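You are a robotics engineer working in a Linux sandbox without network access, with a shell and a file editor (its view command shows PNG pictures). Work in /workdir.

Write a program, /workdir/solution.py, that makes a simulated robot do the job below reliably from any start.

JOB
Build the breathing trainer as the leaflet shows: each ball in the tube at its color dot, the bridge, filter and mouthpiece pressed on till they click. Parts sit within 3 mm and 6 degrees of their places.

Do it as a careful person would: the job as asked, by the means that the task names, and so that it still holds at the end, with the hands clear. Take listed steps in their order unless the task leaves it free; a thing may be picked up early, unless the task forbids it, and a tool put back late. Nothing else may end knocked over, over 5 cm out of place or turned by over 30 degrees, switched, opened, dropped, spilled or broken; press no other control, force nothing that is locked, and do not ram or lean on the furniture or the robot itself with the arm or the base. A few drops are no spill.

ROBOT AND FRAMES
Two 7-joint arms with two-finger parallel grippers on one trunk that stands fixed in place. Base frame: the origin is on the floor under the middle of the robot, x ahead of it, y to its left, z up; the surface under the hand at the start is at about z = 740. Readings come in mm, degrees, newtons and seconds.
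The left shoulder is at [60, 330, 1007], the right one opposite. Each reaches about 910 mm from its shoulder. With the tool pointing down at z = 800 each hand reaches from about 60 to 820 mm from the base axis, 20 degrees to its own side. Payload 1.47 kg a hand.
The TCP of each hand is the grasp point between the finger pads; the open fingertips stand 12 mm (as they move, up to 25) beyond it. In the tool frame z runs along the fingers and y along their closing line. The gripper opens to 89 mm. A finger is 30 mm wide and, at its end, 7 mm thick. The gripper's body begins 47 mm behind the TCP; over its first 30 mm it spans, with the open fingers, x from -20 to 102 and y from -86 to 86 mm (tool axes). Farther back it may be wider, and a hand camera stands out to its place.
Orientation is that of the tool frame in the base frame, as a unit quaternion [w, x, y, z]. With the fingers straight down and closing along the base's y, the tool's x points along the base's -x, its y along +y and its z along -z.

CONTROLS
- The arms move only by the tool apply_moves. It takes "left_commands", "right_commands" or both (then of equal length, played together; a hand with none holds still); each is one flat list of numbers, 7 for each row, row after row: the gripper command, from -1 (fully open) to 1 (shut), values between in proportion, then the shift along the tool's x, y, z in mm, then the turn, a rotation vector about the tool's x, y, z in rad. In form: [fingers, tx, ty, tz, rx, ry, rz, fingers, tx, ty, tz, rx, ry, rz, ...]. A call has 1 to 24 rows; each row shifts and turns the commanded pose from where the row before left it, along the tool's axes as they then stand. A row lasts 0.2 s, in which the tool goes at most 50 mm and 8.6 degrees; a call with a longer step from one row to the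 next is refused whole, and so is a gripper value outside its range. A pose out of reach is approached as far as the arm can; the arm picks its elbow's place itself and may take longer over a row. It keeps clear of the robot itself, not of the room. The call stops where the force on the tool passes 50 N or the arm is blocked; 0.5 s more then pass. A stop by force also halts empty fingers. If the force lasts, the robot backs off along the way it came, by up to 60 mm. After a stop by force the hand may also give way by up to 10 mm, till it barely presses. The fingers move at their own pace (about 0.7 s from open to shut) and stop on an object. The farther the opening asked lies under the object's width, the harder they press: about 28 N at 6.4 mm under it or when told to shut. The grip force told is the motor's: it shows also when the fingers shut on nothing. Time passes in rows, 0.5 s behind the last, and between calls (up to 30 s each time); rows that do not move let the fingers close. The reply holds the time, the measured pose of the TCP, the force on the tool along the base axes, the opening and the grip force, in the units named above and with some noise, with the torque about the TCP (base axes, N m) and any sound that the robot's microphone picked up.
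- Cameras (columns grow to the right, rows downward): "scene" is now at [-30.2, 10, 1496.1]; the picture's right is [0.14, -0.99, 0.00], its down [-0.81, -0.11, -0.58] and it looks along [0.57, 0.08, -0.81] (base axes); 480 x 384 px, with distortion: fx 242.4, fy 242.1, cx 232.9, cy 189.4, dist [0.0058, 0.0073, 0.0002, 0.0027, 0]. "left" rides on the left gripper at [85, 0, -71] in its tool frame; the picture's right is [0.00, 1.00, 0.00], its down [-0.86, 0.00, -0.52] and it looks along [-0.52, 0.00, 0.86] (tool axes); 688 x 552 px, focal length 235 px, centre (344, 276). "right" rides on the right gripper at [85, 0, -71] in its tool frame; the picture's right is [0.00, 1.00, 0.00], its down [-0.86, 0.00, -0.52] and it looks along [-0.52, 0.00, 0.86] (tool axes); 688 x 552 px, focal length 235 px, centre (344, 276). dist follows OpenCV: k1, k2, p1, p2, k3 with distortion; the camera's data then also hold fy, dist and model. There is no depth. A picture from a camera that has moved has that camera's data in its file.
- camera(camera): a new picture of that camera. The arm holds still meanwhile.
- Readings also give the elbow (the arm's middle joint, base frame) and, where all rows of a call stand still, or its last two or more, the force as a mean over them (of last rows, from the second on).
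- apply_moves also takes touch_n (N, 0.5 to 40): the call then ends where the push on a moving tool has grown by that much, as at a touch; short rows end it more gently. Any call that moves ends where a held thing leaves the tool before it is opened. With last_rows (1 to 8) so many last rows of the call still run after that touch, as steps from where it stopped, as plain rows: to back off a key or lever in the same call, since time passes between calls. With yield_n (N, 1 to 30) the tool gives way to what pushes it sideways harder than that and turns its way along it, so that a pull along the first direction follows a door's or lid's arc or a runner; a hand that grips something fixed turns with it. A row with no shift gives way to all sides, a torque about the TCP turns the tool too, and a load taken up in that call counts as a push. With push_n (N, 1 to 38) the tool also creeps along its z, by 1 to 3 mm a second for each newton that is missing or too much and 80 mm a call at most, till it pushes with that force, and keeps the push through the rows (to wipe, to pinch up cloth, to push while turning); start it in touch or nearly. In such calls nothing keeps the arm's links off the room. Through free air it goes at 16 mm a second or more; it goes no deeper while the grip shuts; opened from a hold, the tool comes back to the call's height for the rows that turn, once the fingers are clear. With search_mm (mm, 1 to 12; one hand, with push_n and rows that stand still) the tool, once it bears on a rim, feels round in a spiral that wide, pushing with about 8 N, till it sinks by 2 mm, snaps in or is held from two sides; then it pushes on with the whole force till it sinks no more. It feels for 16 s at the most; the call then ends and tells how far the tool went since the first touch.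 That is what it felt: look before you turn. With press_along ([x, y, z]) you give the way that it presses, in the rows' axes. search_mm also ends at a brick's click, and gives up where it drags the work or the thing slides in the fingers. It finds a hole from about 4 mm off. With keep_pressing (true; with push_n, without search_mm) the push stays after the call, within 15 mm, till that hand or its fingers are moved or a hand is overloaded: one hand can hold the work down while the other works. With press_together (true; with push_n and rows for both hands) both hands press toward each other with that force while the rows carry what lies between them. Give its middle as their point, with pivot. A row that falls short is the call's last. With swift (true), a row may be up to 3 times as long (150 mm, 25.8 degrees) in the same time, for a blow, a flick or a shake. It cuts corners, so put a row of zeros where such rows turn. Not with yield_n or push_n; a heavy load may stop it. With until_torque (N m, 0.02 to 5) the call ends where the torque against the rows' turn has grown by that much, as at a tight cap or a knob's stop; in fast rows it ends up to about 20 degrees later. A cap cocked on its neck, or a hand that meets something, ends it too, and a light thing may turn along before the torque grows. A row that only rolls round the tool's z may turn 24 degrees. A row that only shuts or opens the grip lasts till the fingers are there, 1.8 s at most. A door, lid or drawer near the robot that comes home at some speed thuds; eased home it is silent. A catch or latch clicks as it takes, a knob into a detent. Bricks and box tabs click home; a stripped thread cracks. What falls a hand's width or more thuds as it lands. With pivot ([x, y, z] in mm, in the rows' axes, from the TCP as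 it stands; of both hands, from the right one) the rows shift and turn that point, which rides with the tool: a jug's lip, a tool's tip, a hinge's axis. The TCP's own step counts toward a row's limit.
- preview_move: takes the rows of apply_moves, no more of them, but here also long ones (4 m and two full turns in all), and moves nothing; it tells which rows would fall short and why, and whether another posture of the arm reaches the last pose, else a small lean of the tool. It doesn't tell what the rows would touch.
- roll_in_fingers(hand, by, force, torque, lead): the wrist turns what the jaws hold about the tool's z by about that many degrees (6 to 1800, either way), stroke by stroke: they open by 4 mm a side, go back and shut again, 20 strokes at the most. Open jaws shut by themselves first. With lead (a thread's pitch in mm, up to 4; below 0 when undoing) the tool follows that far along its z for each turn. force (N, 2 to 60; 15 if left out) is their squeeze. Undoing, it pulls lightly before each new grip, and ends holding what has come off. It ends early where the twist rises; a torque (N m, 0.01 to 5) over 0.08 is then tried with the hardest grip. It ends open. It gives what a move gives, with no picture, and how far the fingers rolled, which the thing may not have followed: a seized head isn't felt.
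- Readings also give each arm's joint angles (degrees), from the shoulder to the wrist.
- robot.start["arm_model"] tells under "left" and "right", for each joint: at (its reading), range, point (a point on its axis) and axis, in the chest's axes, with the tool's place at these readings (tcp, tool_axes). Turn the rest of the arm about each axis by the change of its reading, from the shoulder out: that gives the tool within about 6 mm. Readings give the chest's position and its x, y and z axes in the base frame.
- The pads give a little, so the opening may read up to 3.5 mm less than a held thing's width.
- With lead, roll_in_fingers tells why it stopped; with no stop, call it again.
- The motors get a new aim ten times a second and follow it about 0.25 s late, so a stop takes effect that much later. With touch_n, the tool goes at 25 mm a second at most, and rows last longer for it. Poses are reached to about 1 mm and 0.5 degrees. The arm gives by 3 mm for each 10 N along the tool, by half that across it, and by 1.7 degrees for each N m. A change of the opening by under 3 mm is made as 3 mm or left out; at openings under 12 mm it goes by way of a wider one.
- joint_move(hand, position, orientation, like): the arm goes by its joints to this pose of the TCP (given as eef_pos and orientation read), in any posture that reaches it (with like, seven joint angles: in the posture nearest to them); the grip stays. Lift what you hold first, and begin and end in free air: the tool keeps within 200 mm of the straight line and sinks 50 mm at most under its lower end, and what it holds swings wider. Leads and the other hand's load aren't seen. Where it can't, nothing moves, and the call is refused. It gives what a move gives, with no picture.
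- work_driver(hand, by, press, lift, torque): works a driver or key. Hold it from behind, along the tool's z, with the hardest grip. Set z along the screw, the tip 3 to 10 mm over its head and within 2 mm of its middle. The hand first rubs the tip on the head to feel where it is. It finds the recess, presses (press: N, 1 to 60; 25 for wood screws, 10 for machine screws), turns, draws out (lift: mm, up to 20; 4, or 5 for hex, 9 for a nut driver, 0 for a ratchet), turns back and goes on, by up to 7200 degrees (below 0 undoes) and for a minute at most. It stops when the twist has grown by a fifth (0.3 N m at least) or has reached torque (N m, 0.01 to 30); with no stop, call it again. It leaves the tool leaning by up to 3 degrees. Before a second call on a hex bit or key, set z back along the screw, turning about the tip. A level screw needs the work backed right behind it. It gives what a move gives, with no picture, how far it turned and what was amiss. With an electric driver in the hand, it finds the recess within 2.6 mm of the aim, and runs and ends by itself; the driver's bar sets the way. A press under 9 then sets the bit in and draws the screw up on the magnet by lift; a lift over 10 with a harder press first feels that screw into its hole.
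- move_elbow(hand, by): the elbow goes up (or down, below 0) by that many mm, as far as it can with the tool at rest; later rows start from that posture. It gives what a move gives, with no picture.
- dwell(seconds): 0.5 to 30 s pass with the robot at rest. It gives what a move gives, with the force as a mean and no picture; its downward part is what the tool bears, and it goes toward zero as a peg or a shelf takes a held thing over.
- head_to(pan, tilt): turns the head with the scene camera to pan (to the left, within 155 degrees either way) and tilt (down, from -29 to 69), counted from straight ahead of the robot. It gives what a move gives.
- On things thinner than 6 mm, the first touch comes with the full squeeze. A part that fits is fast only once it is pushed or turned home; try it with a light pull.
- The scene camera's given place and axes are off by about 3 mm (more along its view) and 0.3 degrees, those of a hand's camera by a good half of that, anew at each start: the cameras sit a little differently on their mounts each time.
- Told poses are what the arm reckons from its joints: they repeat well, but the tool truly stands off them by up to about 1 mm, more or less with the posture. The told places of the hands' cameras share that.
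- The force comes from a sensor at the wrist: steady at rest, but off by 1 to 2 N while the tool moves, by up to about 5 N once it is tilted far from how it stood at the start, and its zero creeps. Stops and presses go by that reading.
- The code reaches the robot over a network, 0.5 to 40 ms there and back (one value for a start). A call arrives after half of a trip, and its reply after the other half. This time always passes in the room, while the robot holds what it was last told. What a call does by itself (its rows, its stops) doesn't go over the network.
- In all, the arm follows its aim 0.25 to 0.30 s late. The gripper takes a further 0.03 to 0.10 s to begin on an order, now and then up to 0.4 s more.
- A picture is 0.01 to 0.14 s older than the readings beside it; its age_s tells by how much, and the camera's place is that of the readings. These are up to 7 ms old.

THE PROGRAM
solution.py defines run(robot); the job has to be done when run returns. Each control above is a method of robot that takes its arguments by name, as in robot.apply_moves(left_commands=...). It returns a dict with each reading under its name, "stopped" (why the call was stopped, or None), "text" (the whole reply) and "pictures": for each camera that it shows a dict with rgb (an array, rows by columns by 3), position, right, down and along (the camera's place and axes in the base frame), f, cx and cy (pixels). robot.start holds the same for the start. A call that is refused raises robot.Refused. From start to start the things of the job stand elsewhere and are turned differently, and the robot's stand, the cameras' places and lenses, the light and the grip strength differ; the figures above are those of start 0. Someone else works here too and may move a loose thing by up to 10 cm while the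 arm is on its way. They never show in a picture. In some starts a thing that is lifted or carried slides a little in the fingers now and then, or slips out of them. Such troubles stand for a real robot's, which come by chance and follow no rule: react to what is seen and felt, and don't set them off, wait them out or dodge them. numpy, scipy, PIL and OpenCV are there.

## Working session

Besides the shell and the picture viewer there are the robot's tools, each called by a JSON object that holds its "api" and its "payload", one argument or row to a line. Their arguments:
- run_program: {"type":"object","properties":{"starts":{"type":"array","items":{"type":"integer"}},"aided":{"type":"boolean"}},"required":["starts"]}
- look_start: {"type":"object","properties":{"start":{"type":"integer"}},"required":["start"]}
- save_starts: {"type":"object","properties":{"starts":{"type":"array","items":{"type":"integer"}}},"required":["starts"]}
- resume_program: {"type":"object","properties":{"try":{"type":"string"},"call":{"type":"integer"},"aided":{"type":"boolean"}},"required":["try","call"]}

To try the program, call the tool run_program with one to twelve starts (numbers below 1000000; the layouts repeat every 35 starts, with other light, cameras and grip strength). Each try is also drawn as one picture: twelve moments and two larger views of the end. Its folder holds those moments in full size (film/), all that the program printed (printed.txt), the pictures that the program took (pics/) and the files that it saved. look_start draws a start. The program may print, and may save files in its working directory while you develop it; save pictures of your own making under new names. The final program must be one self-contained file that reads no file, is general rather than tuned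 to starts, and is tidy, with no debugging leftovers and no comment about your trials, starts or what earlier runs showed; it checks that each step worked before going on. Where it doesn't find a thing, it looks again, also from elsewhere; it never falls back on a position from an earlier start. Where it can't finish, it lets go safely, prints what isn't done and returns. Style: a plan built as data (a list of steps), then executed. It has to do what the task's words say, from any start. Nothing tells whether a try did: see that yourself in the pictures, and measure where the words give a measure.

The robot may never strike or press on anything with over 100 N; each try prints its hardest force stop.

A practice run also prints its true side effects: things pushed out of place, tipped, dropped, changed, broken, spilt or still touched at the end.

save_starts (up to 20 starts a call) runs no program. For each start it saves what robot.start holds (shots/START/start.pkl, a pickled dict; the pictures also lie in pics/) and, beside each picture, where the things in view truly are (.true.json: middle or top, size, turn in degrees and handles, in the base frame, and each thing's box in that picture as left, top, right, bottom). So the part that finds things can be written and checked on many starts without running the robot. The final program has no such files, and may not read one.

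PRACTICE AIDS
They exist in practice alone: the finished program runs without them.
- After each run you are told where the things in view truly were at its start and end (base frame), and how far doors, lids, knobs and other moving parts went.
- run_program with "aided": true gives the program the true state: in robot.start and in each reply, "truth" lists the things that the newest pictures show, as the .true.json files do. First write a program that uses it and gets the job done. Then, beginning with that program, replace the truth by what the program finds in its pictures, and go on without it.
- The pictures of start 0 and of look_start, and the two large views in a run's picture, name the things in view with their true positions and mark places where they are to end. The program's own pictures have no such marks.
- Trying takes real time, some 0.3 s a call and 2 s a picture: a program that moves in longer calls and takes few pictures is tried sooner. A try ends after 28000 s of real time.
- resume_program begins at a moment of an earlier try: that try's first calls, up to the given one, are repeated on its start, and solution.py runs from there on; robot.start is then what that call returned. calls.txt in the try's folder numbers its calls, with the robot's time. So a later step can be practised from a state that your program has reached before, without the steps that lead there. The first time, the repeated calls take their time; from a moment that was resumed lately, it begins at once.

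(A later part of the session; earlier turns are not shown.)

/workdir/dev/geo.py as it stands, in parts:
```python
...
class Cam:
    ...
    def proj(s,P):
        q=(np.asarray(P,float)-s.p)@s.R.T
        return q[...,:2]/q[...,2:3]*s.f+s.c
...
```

```bash
cd /workdir; ls; ls dev runs; cat dev/p1_head.py; cat dev/t_collect.py; cat dev/rec.py
```

```text
dev
pics
runs
shots
solution.py
start0
dev:
geo.py
mini.py
mont.py
p1_head.py
rec.py
t_collect.py

runs:
003_start0
004_start0
005_start0
005_start1
005_start2
006_start2
007_start2
008_start36
008_start38
008_start40
008_start44
008_start46
008_start59
008_start62
008_start64
008_start66
008_start68
"""Build the breathing trainer: tubes, balls, bridge, filter, mouthpiece.

Lengths are in mm, angles in degrees, forces in newtons, places in the base frame.
"""
import math
from collections import namedtuple
from functools import lru_cache

import cv2
import numpy as np
from scipy.spatial.transform import Rotation

UP = np.array([0.0, 0.0, 1.0])


class Setback(Exception):
    """A step went wrong in a way that a fresh look and another try may mend."""


# ------------------------------------------------------------------ geometry

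def vec(*values):
    return np.array(values, float)


def unit(v):
    return v / np.linalg.norm(v, axis=-1, keepdims=True)


def wrap(angle, period=360.0):
    return (angle + period / 2) % period - period / 2


def bearing(v):
    return math.degrees(math.atan2(v[1], v[0]))


def turn(yaw, pitch=0.0):
    """The rotation that pitches about y and then yaws about z."""
    return Rotation.from_euler('yz', [pitch, yaw], degrees=True).as_matrix()


class Frame(namedtuple('Frame', 'origin axes')):
    """Where a thing is. A part's origin is the middle of its foot, its z leads to its top."""

    def to_world(self, points):
        return np.asarray(points, float) @ self.axes.T + self.origin

    def to_local(self, points):
        return (np.asarray(points, float) - self.origin) @ self.axes

    def times(self, other):
        return Frame(self.to_world(other.origin), self.axes @ other.axes)

    def inverse(self):
        return Frame(-self.origin @ self.axes, self.axes.T)

    @property
    def yaw(self):
        return bearing(self.axes[:, 1]) - 90

    @property
    def lean(self):
        return math.degrees(math.acos(np.clip(self.axes[2, 2], -1, 1)))


class Pose(namedtuple('Pose', 'point yaw tilt')):
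    """A tool pose with a level closing line. The camera looks toward yaw, and a
    positive tilt swings the fingers that way, too, which lowers the camera."""

    @property
    def frame(self):
        return Frame(self.point, turn(self.yaw, 180 - self.tilt))

    def shifted(self, by):
        return self._replace(point=self.point + by)

    def at_height(self, z):
        return self._replace(point=vec(*self.point[:2], z))

    def toward(self, other, share):
        return Pose(*(a + (b - a) * share for a, b in zip(self, other)))

class Arm:
    def __init__(s, robot, name):
        s.robot=robot; s.name=name; s.side=1 if name=='left' else -1; s.reply=robot.start; s.grip=-1
        s.aim=Pose(np.array(s.reply[name+'_eef_pos']),0,0)
    def rows(s,path,step=45,swing=8):
        out=[]; a=s.aim
        for b in path:
            n=max(1,math.ceil(np.linalg.norm(b.point-a.point)/step),math.ceil(math.hypot(b.yaw-a.yaw,b.tilt-a.tilt)/swing))
            fr=[a.toward(b,i/n).frame for i in range(n+1)]
            for f,g in zip(fr,fr[1:]):
                d=f.inverse().times(g); out.append([s.grip,*d.origin,*Rotation.from_matrix(d.axes).as_rotvec()])
            a=b
        return out
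    def move(s,*path):
        rows=s.rows(path)
        for i in range(0,len(rows),24):
            s.reply=s.robot.apply_moves(**{s.name+'_commands':np.ravel(rows[i:i+24]).tolist()})
            if s.reply['stopped']: dbg('stopped',s.reply['stopped'])
        s.aim=path[-1]
        dbg('move',s.name,s.aim.point,s.aim.yaw,s.aim.tilt,'err',np.array(s.reply[s.name+'_eef_pos'])-s.aim.point,s.reply[s.name+'_joint angles'])
    def preview(s,*path):
        r=s.robot.preview_move(**{s.name+'_commands':np.ravel(s.rows(path,1000,45)).tolist()}); return r['text']
    def home(s):
        h=Pose(vec(350,s.side*360,1050),s.side*60,0)
        q=Rotation.from_matrix(h.frame.axes).as_quat(scalar_first=True)
        s.reply=s.robot.joint_move(hand=s.name,position=h.point.tolist(),orientation=q.tolist(),like=[-6,-38,0,135,0,83,-126])
        s.aim=h
        dbg('home',s.name,s.reply['time'],np.array(s.reply[s.name+'_eef_pos'])-h.point,s.reply[s.name+'_joint angles'],s.reply['stopped'])
    def look(s):
        s.reply=s.robot.dwell(seconds=0.5); s.robot.camera(camera=s.name)
def run(robot):
    T={t['name']:t for t in robot.start['truth']}
    b=np.array(T['trainer kit board']['centre'])+[18,0,0]; b[2]=0
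    arms=[Arm(robot,'left'),Arm(robot,'right')]
    for a in arms: a.home()
    robot.camera(camera='scene')
    for a in arms:
        s=a.side
        for dx,dy in [(-50,230),(50,230),(50,80),(-50,80)]:
            a.move(Pose(b+[dx,s*dy,1000],s*30,0)); a.look()
        if s>0:
            for z in (1000,970,940):
                dbg(z,a.preview(Pose(b+[20,-51,z],90,0)))
        a.move(a.aim.at_height(1030))
        a.home()


# ---- dev only: record calls
import pickle as _pk, traceback as _tb, time as _tm
class _Rec:
    def __init__(s,robot):
        s._r=robot; s.start=robot.start; s.Refused=robot.Refused; s.log=[('start',{},s._strip(robot.start))]
    def _strip(s,r):
        o=dict(r); o['pictures']={k:{a:b for a,b in v.items() if a!='rgb'} for k,v in r.get('pictures',{}).items()}
        return o
    def __getattr__(s,n):
        f=getattr(s._r,n)
        def call(**k):
            try: r=f(**k)
            except s.Refused as e:
                s.log.append((n,k,('refused',str(e)))); raise
            s.log.append((n,k,s._strip(r))); return r
        return call
_LOG=open('dbg.txt','w')
_REC=[None]
def dbg(*a):
    _LOG.write(f'[{len(_REC[0].log)-1 if _REC[0] else 0}] '+' '.join(str(np.round(x,2)) if isinstance(x,(np.ndarray,float,np.floating)) else str(x) for x in a)+'\n'); _LOG.flush()
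np.set_printoptions(suppress=True,linewidth=200)
_run=run
def run(robot):
    r=_Rec(robot); _REC[0]=r; t=_tm.time()
    try: _run(r)
    except Exception:
        dbg(_tb.format_exc()); raise
    finally:
        dbg('wall',_tm.time()-t,'cpu',_tm.process_time())
        _pk.dump(r.log,open('rec.pkl','wb'))
```

```bash
cd /workdir; for d in runs/008_start{36,64}; do echo $d; ls $d $d/pics; cat $d/dbg.txt; done; cat dev/geo.py dev/mont.py; cat shots/1/pics/*scene*.true.json | head -c 3500
```

```text
runs/008_start36
runs/008_start36:
calls.txt
dbg.txt
film
film.png
pics
printed.txt
rec.pkl
solution.py

runs/008_start36/pics:
000_left.json
000_left.png
000_right.json
000_right.png
000_scene.json
000_scene.png
004_scene.json
004_scene.png
007_left.json
007_left.png
011_left.json
011_left.png
014_left.json
014_left.png
018_left.json
018_left.png
027_right.json
027_right.png
030_right.json
030_right.png
034_right.json
034_right.png
037_right.json
037_right.png
[1] home left 6.2 [-0.1  0.1 -0.4] [-3.4, -37.3, -1.8, 136.1, -1.1, 81.1, -124.8] None
[2] home right 8.6 [0.4 1.  0.4] [-3.9, -37.0, -1.3, 135.7, -0.9, 81.3, -124.7] None
[4] move left [ 358.  350. 1000.] 30 0 err [ 0.  -0.3 -0.1] [5.0, -35.8, -7.0, 143.0, -4.4, 72.6, -149.5]
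[7] move left [ 458.  350. 1000.] 30 0 err [-0.3  0.3  0.8] [6.9, -15.2, -8.9, 126.9, -2.6, 68.0, -150.6]
[10] move left [ 458.  200. 1000.] 30 0 err [ 0.9  0.4 -0.1] [15.1, -10.8, 2.8, 123.0, 0.4, 67.7, -132.2]
[13] move left [ 358.  200. 1000.] 30 0 err [ 0.6 -0.4  0.4] [15.6, -29.9, 6.8, 139.0, 3.4, 70.7, -129.6]
[16] 1000 every row is in reach
[17] 970 every row is in reach
[18] 940 every row is in reach
[19] move left [ 358.  200. 1030.] 30 0 err [ 0.1  0.1 -0.1] [15.7, -30.5, 6.3, 134.6, 3.1, 75.6, -129.5]
[20] home left 23.1 [ 0.8 -0.4 -0.1] [-3.8, -37.2, -1.5, 135.9, -0.9, 81.0, -125.0] None
[21] move right [ 358. -110. 1000.] -30 0 err [-0.1 -1.   0.3] [13.6, -22.1, 19.8, 132.0, 7.9, 68.9, -120.7]
[24] move right [ 458. -110. 1000.] -30 0 err [-0.5  0.1  0.2] [10.3, -4.3, 18.0, 116.0, 1.5, 68.0, -122.1]
[27] move right [ 458.   40. 1000.] -30 0 err [0.1 0.4 0. ] [20.6, 14.5, 25.5, 94.8, -6.5, 72.2, -102.4]
[30] move right [ 358.   40. 1000.] -30 0 err [-0.1  0.5  0.5] [22.3, -0.1, 28.9, 111.5, 0.1, 68.5, -98.8]
[33] move right [ 358.   40. 1030.] -30 0 err [-0.1  0.1  0.2] [22.2, -0.9, 28.7, 107.4, 0.5, 73.3, -99.1]
[34] home right 37.5 [-0.2 -0.7  0.2] [-3.9, -37.1, -1.5, 135.8, -1.0, 81.3, -124.9] None
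[34] wall 29.03 cpu 0.46
runs/008_start64
runs/008_start64:
calls.txt
dbg.txt
film
film.png
pics
printed.txt
rec.pkl
solution.py

runs/008_start64/pics:
000_left.json
000_left.png
000_right.json
000_right.png
000_scene.json
000_scene.png
003_scene.json
003_scene.png
006_left.json
006_left.png
010_left.json
010_left.png
013_left.json
013_left.png
017_left.json
017_left.png
026_right.json
026_right.png
029_right.json
029_right.png
033_right.json
033_right.png
036_right.json
036_right.png
[1] home left 2.2 [-0.6 -0.1  0. ] [-4.0, -37.2, -1.4, 136.0, -0.9, 81.2, -124.7] None
[2] home right 4.7 [-0.3  0.  -0.5] [-3.9, -37.0, -1.4, 135.9, -1.0, 81.3, -124.8] None
[4] move left [ 558.  250. 1000.] 30 0 err [-0.9  0.8  0.9] [6.0, 5.2, 3.2, 105.2, -0.4, 69.5, -140.7]
[7] move left [ 658.  250. 1000.] 30 0 err [-0.2 -0.1  0.8] [5.4, 26.0, 3.0, 76.7, -1.4, 77.2, -141.6]
[10] move left [ 658.  100. 1000.] 30 0 err [ 0.1 -0.1  1.2] [17.2, 36.3, 6.7, 60.9, -4.2, 83.0, -126.9]
[13] move left [ 558.  100. 1000.] 30 0 err [ 0.1 -0.6 -0.6] [17.0, 14.4, 9.0, 93.8, -2.4, 72.0, -123.6]
[16] 1000 every row is in reach
[17] 970 every row is in reach
[18] 940 every row is in reach
[19] move left [ 558.  100. 1030.] 30 0 err [ 0.3  0.1 -0.1] [16.9, 14.0, 9.2, 89.3, -2.3, 76.7, -123.7]
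[20] home left 19.4 [ 0.2 -0.5 -0.5] [-3.6, -37.1, -1.7, 135.9, -0.9, 81.2, -125.1] None
[21] move right [ 558. -210. 1000.] -30 0 err [0.  0.2 0.4] [7.5, 7.1, 6.4, 102.9, -0.6, 70.0, -136.0]
[24] move right [ 658. -210. 1000.] -30 0 err [ 0.2 -0.4  1. ] [7.1, 27.9, 5.8, 73.9, -2.5, 78.3, -137.2]
[27] move right [ 658.  -60. 1000.] -30 0 err [-0.2  0.3 -0.1] [19.8, 41.7, 8.8, 52.3, -5.7, 86.4, -123.3]
[30] move right [ 558.  -60. 1000.] -30 0 err [-0.3 -0.1  0.7] [18.9, 18.0, 11.4, 88.8, -3.5, 73.4, -119.2]
[33] move right [ 558.  -60. 1030.] -30 0 err [-0.3 -0.3  0.1] [18.9, 17.9, 11.6, 84.1, -3.4, 78.3, -119.3]
[34] home right 32.3 [-0.3 -0.3  0.2] [-3.8, -37.2, -1.7, 135.9, -0.7, 81.2, -125.2] None
[34] wall 26.58 cpu 0.47
import json,numpy as np,cv2
from PIL import Image
class Cam:
        path=path.replace('.png','')
        j=json.load(open(path+'.json')); s.j=j
        s.rgb=np.array(Image.open(path+'.png').convert('RGB'))
        s.p=np.array(j['position']); s.R=np.array([j['right'],j['down'],j['along']]); s.f=j['f']; s.c=np.array([j['cx'],j['cy']])
    def proj(s,P):
        q=(np.asarray(P,float)-s.p)@s.R.T
        return q[...,:2]/q[...,2:3]*s.f+s.c
    def ray(s,uv):
        uv=np.asarray(uv,float); d=np.concatenate([(uv-s.c)/s.f,np.ones(uv.shape[:-1]+(1,))],-1)@s.R
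        return d/np.linalg.norm(d,axis=-1,keepdims=True)
    def onz(s,uv,z):
        d=s.ray(uv); return s.p+d*((z-s.p[2])/d[...,2:3])
    def ortho(s,o,u,v,nu,nv,sc):
        a=np.arange(int(nu*sc))/sc; b=np.arange(int(nv*sc))/sc
        P=np.array(o,float)+a[None,:,None]*np.array(u,float)+b[:,None,None]*np.array(v,float)
        uv=s.proj(P).astype(np.float32)
        return cv2.remap(s.rgb,uv[...,0],uv[...,1],cv2.INTER_CUBIC)
def gam(im,g=0.6): return (255*(im/255.)**g).astype(np.uint8)
def grid(im,sc,u0,du,v0,dv,step=10):
    im=im.copy(); ov=im.copy()
    for i in range(0,int(im.shape[1]/sc)+1,step):
        cv2.line(ov,(int(i*sc),0),(int(i*sc),im.shape[0]),(255,255,0),1); cv2.putText(im,str(int(u0+du*i)),(int(i*sc)+2,10),0,0.35,(255,255,255),1); cv2.putText(ov,str(int(u0+du*i)),(int(i*sc)+2,10),0,0.35,(255,255,255),1)
    for i in range(0,int(im.shape[0]/sc)+1,step):
        cv2.line(ov,(0,int(i*sc)),(im.shape[1],int(i*sc)),(255,255,0),1); cv2.putText(im,str(int(v0+dv*i)),(2,int(i*sc)-2),0,0.35,(255,255,255),1); cv2.putText(ov,str(int(v0+dv*i)),(2,int(i*sc)-2),0,0.35,(255,255,255),1)
    return cv2.addWeighted(im,0.7,ov,0.3,0)
import sys
from PIL import Image, ImageDraw
# usage: mont.py out cols scale crop(l,t,r,b|-) files...
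out,cols,sc,crop=sys.argv[1],int(sys.argv[2]),float(sys.argv[3]),sys.argv[4]
ims=[]
for f in sys.argv[5:]:
    im=Image.open(f).convert('RGB')
    if crop!='-': im=im.crop(tuple(map(int,crop.split(','))))
    if ('left' in f or 'right' in f): im=im.rotate(180)
    im=im.resize((int(im.width*sc),int(im.height*sc)),Image.LANCZOS)
    ImageDraw.Draw(im).text((3,3),'/'.join(f.split('/')[-3:]),fill=(255,0,255))
    ims.append(im)
w=max(i.width for i in ims);h=max(i.height for i in ims)
W=Image.new('RGB',(w*cols,h*((len(ims)+cols-1)//cols)))
for i,im in enumerate(ims): W.paste(im,((i%cols)*w,(i//cols)*h))
W.save(out)
{"time_s": 0.0, "things": [{"name": "air tube", "centre": [454.0, 241.0, 801.0], "size": [28.0, 28.0, 105.0], "yaw": -141.0, "tilt": 0, "foot_top_z": [749.0, 854.0], "box": [184, 154, 195, 172]}, {"name": "float ball", "centre": [215.0, -108.0, 751.0], "size": [22.0, 22.0, 22.0], "yaw": 139.0, "tilt": 157, "foot_top_z": [735.0, 767.0], "box": [263, 221, 268, 227]}, {"name": "air tube", "centre": [402.0, 323.0, 801.0], "size": [28.0, 28.0, 105.0], "yaw": -161.0, "tilt": 0, "foot_top_z": [749.0, 854.0], "box": [162, 163, 176, 181]}, {"name": "float ball", "centre": [340.0, 332.0, 760.0], "size": [22.0, 22.0, 22.0], "yaw": 158.0, "tilt": 0, "foot_top_z": [749.0, 771.0], "box": [164, 186, 169, 191]}, {"name": "air tube", "centre": [379.0, 244.0, 801.0], "size": [28.0, 28.0, 105.0], "yaw": -8.0, "tilt": 0, "foot_top_z": [749.0, 854.0], "box": [180, 168, 191, 186]}, {"name": "float ball", "centre": [240.0, -6.0, 751.0], "size": [22.0, 22.0, 22.0], "yaw": -37.0, "tilt": 0, "foot_top_z": [740.0, 762.0], "box": [239, 214, 243, 219]}, {"name": "top bridge", "centre": [310.0, 120.0, 759.0], "size": [136.0, 32.0, 21.0], "yaw": 81.0, "tilt": 0, "foot_top_z": [749.0, 770.0], "box":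 [197, 191, 229, 205]}, {"name": "air filter", "centre": [405.0, -20.0, 768.0], "size": [46.0, 46.0, 39.0], "yaw": -90.0, "tilt": 0, "foot_top_z": [749.0, 788.0], "box": [241, 176, 252, 185]}, {"name": "hose mouthpiece", "centre": [500.0, -52.0, 762.0], "size": [27.0, 27.0, 85.0], "yaw": 55.0, "tilt": 91, "foot_top_z": [748.0, 777.0], "box": [246, 158, 262, 172]}, {"name": "trainer base", "centre": [408.0, 120.0, 809.0], "size": [152.0, 88.0, 121.0], "yaw": -90.0, "tilt": 0, "foot_top_z": [749.0, 870.0], "box": [197, 157, 233, 189]}, {"name": "trainer kit board", "centre": [390.0, 120.0, 750.0], "size": [520.0, 270.0, 21.0], "yaw": -90.0, "tilt": 0, "foot_top_z": [740.0, 761.0], "box": [151, 157, 273, 216]}, {"name": "breathing trainer leaflet", "centre": [706.0, 42.0, 873.0], "size": [420.0, 193.0, 265.0], "yaw": -105.0, "tilt": 0, "foot_top_z": [740.0, 1005.0], "box": [193, 72, 290, 158]}, {"name": "day cup", "centre": [460.0, -274.0, 755.0], "size": [38.0, 38.0, 30.0], "yaw": -90.0, "tilt": 0, "foot_top_z": [740.0, 770.0], "box": [295, 170, 306, 180]}, {"name": "day cup", "centre": [530.0, -253.0, 755.0], "size": [38.0, 38.0, 30.0], "yaw": -90.0, "tilt": 0, "foot_top_z": [740.0, 770.0], "box": [291, 158, 300, 168]}]}
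```

```bash
cd /workdir; python dev/mont.py /tmp/m.png 3 0.9 - runs/008_start36/pics/00[47]_*.png runs/008_start36/pics/0[123]*.png
```

```text
(no output)
```

View /tmp/m.png

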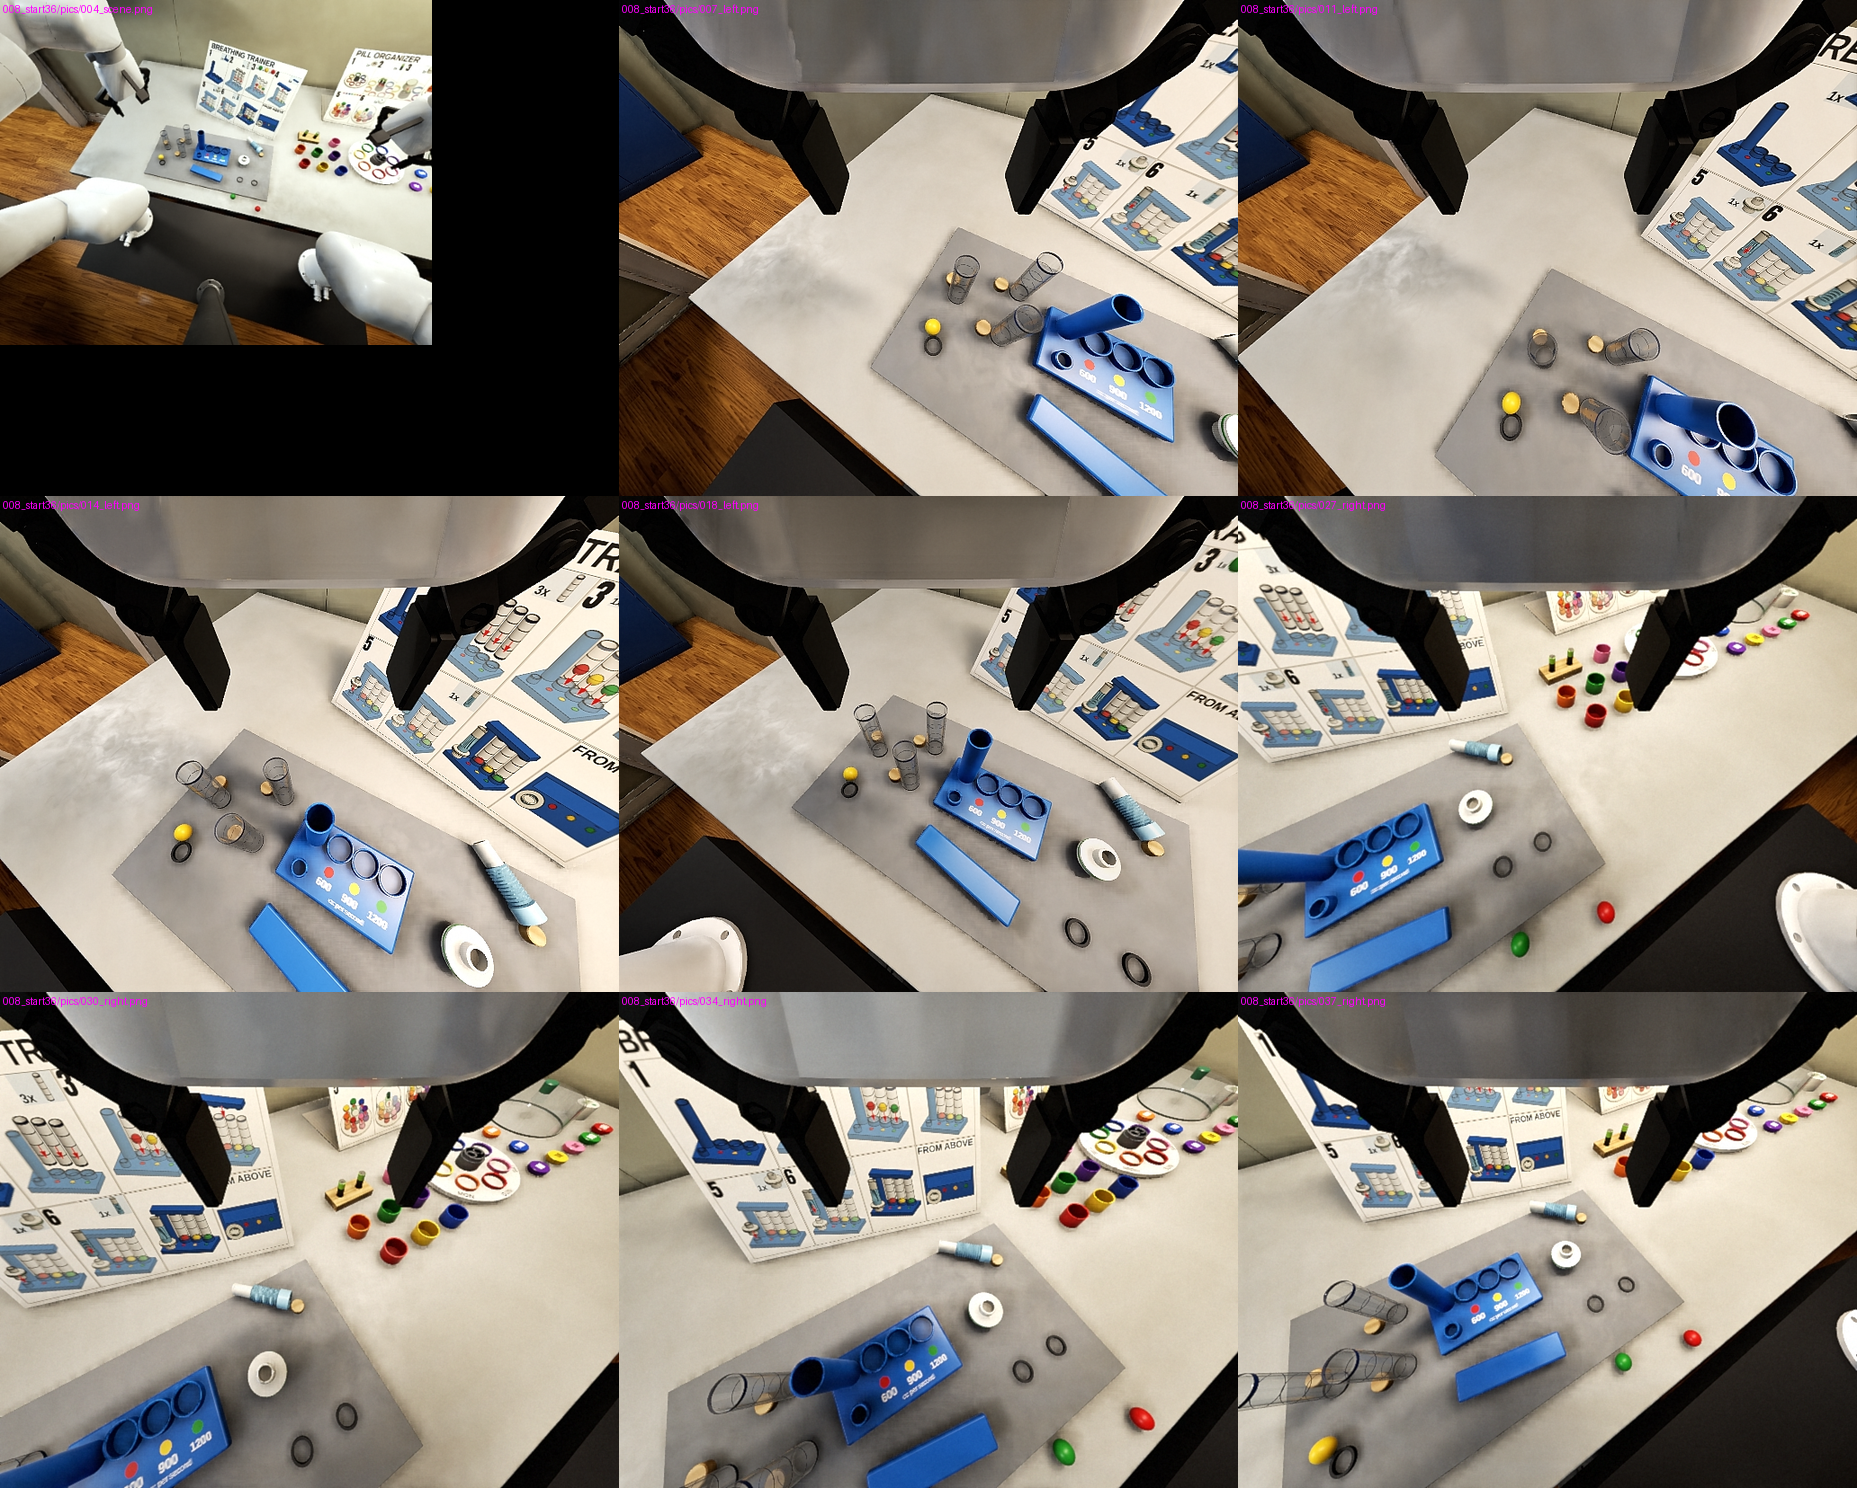

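```bash
cd /workdir; L(){ ls runs/008_start$1/pics/*$2.png | grep -v /000_; }; python dev/mont.py /tmp/m.png 3 0.9 - $(L 59 left | head -3) $(L 62 left | head -3) $(L 66 left | head -3)
```

```text
(no output)
```

View /tmp/m.png

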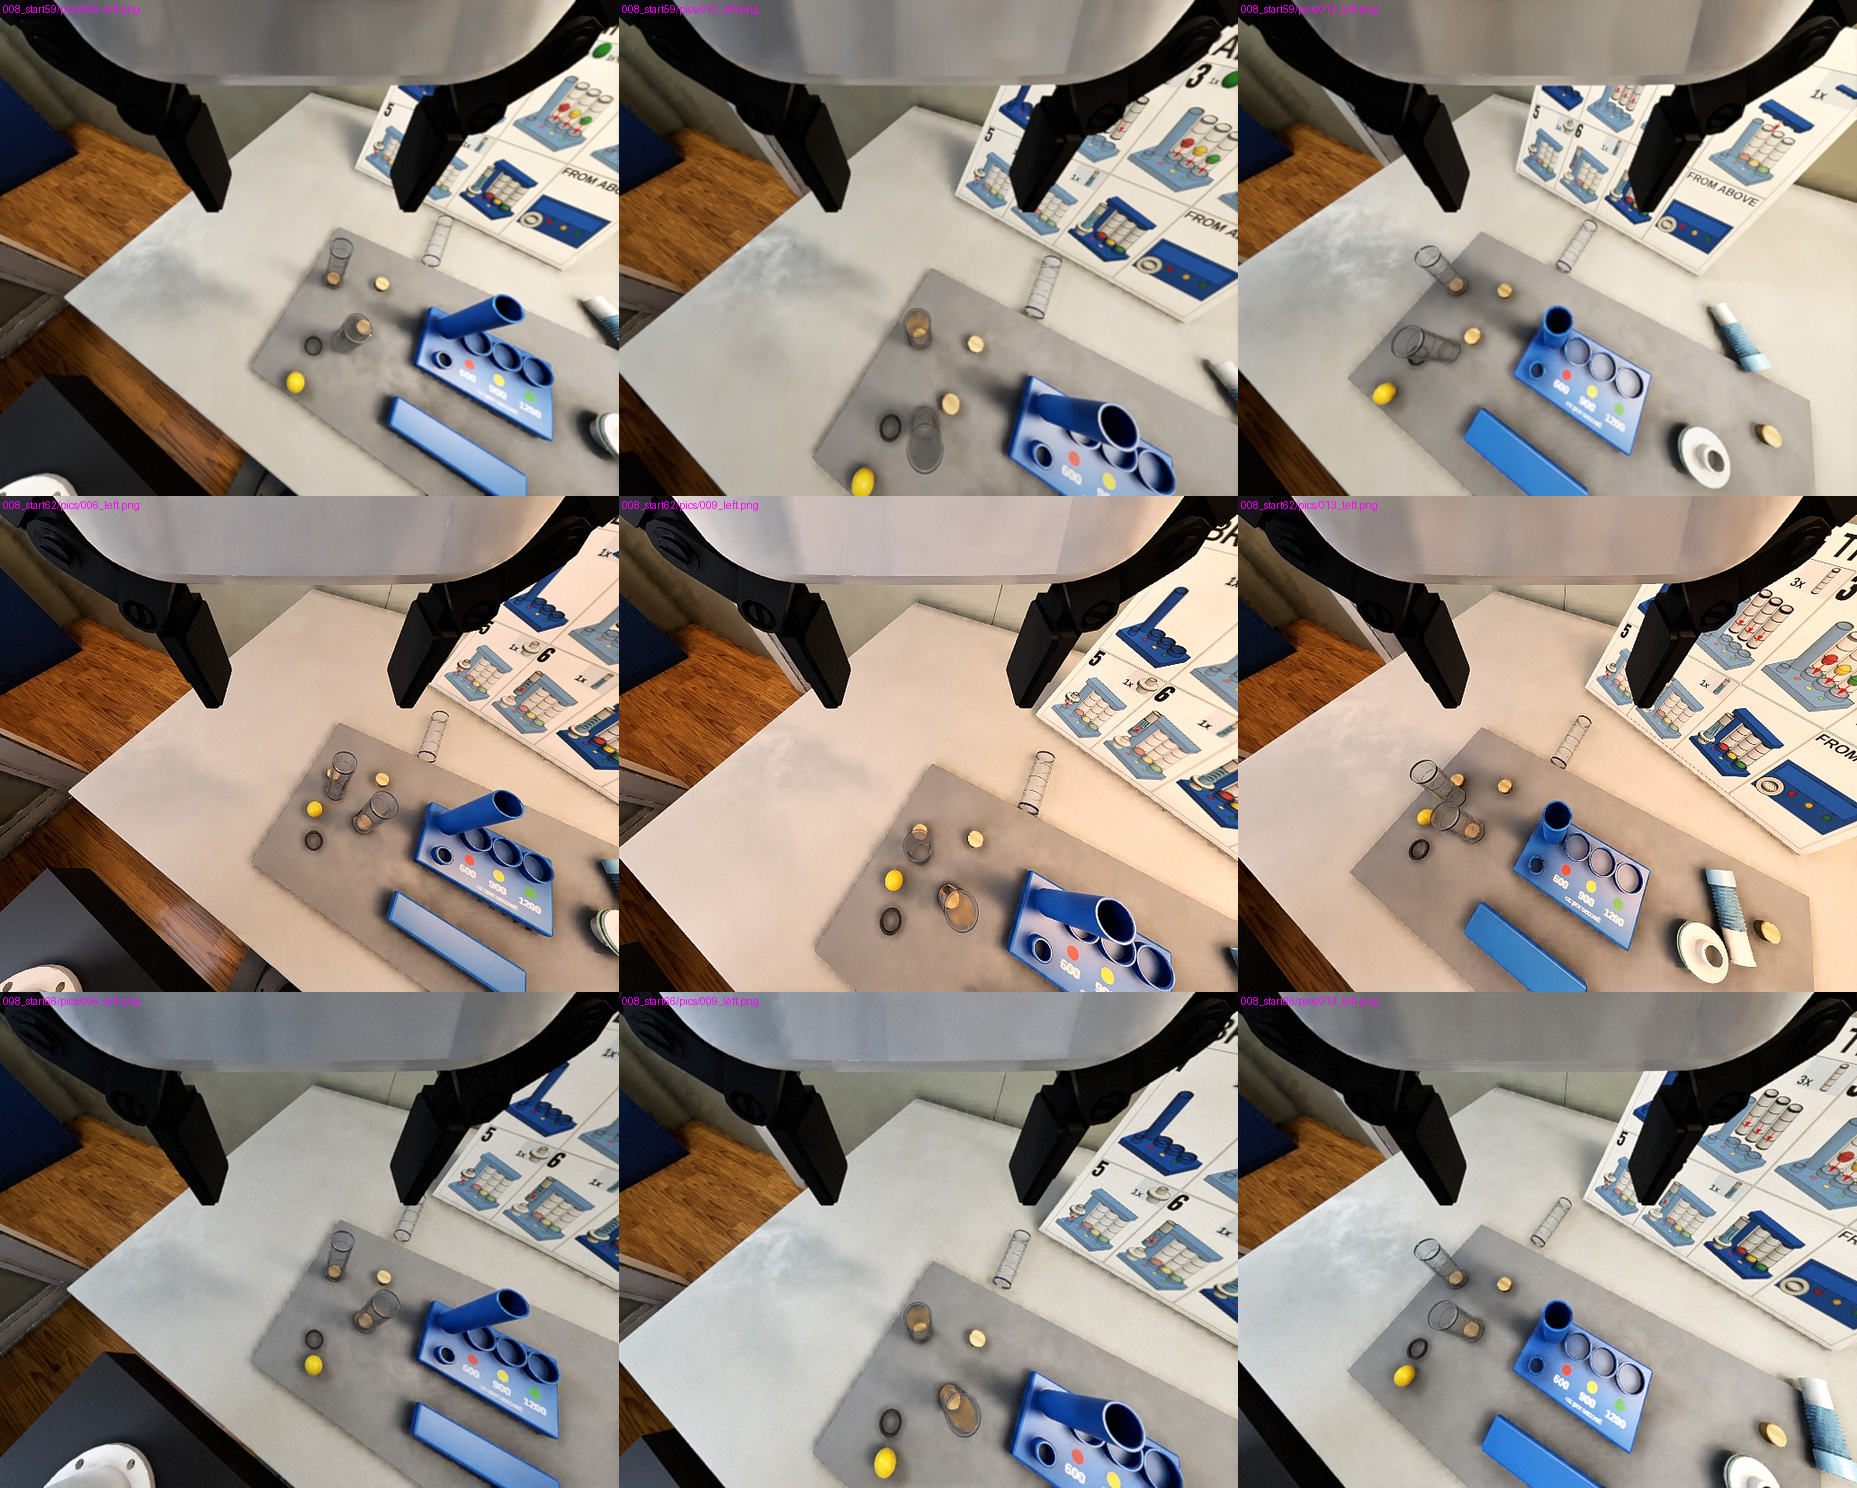

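```bash
cd /workdir; cat > dev/data.py <<'E'
import pickle,glob,json,os,numpy as np
from PIL import Image
def load(d):
    """list of (call index, hand, last reading, picture dict with rgb)"""
    log=pickle.load(open(d+'/rec.pkl','rb'))
    files=sorted(f for f in glob.glob(d+'/pics/*.png') if not os.path.basename(f).startswith('000_'))
    out=[];last=log[0][2];k=0
    for i,(n,kw,r) in enumerate(log):
        if i==0 or isinstance(r,tuple): continue
        if n=='camera':
            h=kw['camera']; p=dict(r['pictures'][h])
            assert files[k].endswith(h+'.png'),(files[k],h)
            p['rgb']=np.array(Image.open(files[k]).convert('RGB')); p['file']=files[k]; k+=1
            out.append((i,h,last,p))
        elif 'left_eef_pos' in r: last=r
    return log,out
def truth(start):
    T={}
    for f in glob.glob(f'/workdir/shots/{start%35}/pics/*scene.true.json'):
        for t in json.load(open(f))['things']: T.setdefault(t['name'],[]).append(t)
    return T
E
python - <<'E'
import sys; sys.path.insert(0,'dev')
from data import *
from geo import *
ims=[]
for s in (36,59,62,66):
    log,P=load(f'runs/008_start{s}')
    T={}
    for t in log[0][2]['truth']: T.setdefault(t['name'],[]).append(t)
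    print(s,[(t['centre'],t['yaw'],t['tilt']) for t in T['air tube']],[(t['centre'],t['yaw'],t['tilt']) for t in T['hose mouthpiece']], T['breathing trainer leaflet'][0]['centre'],T['breathing trainer leaflet'][0]['yaw'])
    row=[]
    for t,k in [(t,3) for t in T['air tube']]+[(T['hose mouthpiece'][0],6),(T['air filter'][0],6)]:
        c=Cam(P[k][3]['file']); u,v=c.proj(t['centre']).round().astype(int)
        im=cv2.getRectSubPix(c.rgb,(100,100),(float(u),float(v)))
        row.append(cv2.resize(im[::-1,::-1],None,fx=3.8,fy=3.8,interpolation=cv2.INTER_CUBIC))
    ims.append(np.hstack(row))
Image.fromarray(np.vstack(ims)).save('/tmp/m.png')
E
```

```text
36 [([454.0, 241.0, 801.0], -141.0, 0), ([402.0, 323.0, 801.0], -161.0, 0), ([379.0, 244.0, 801.0], -8.0, 0)] [([500.0, -52.0, 762.0], 55.0, 91)] [706.0, 42.0, 873.0] -105.0Traceback (most recent call last):
  File "<stdin>", line 9, in <module>
KeyError: 'breathing trainer leaflet'
```

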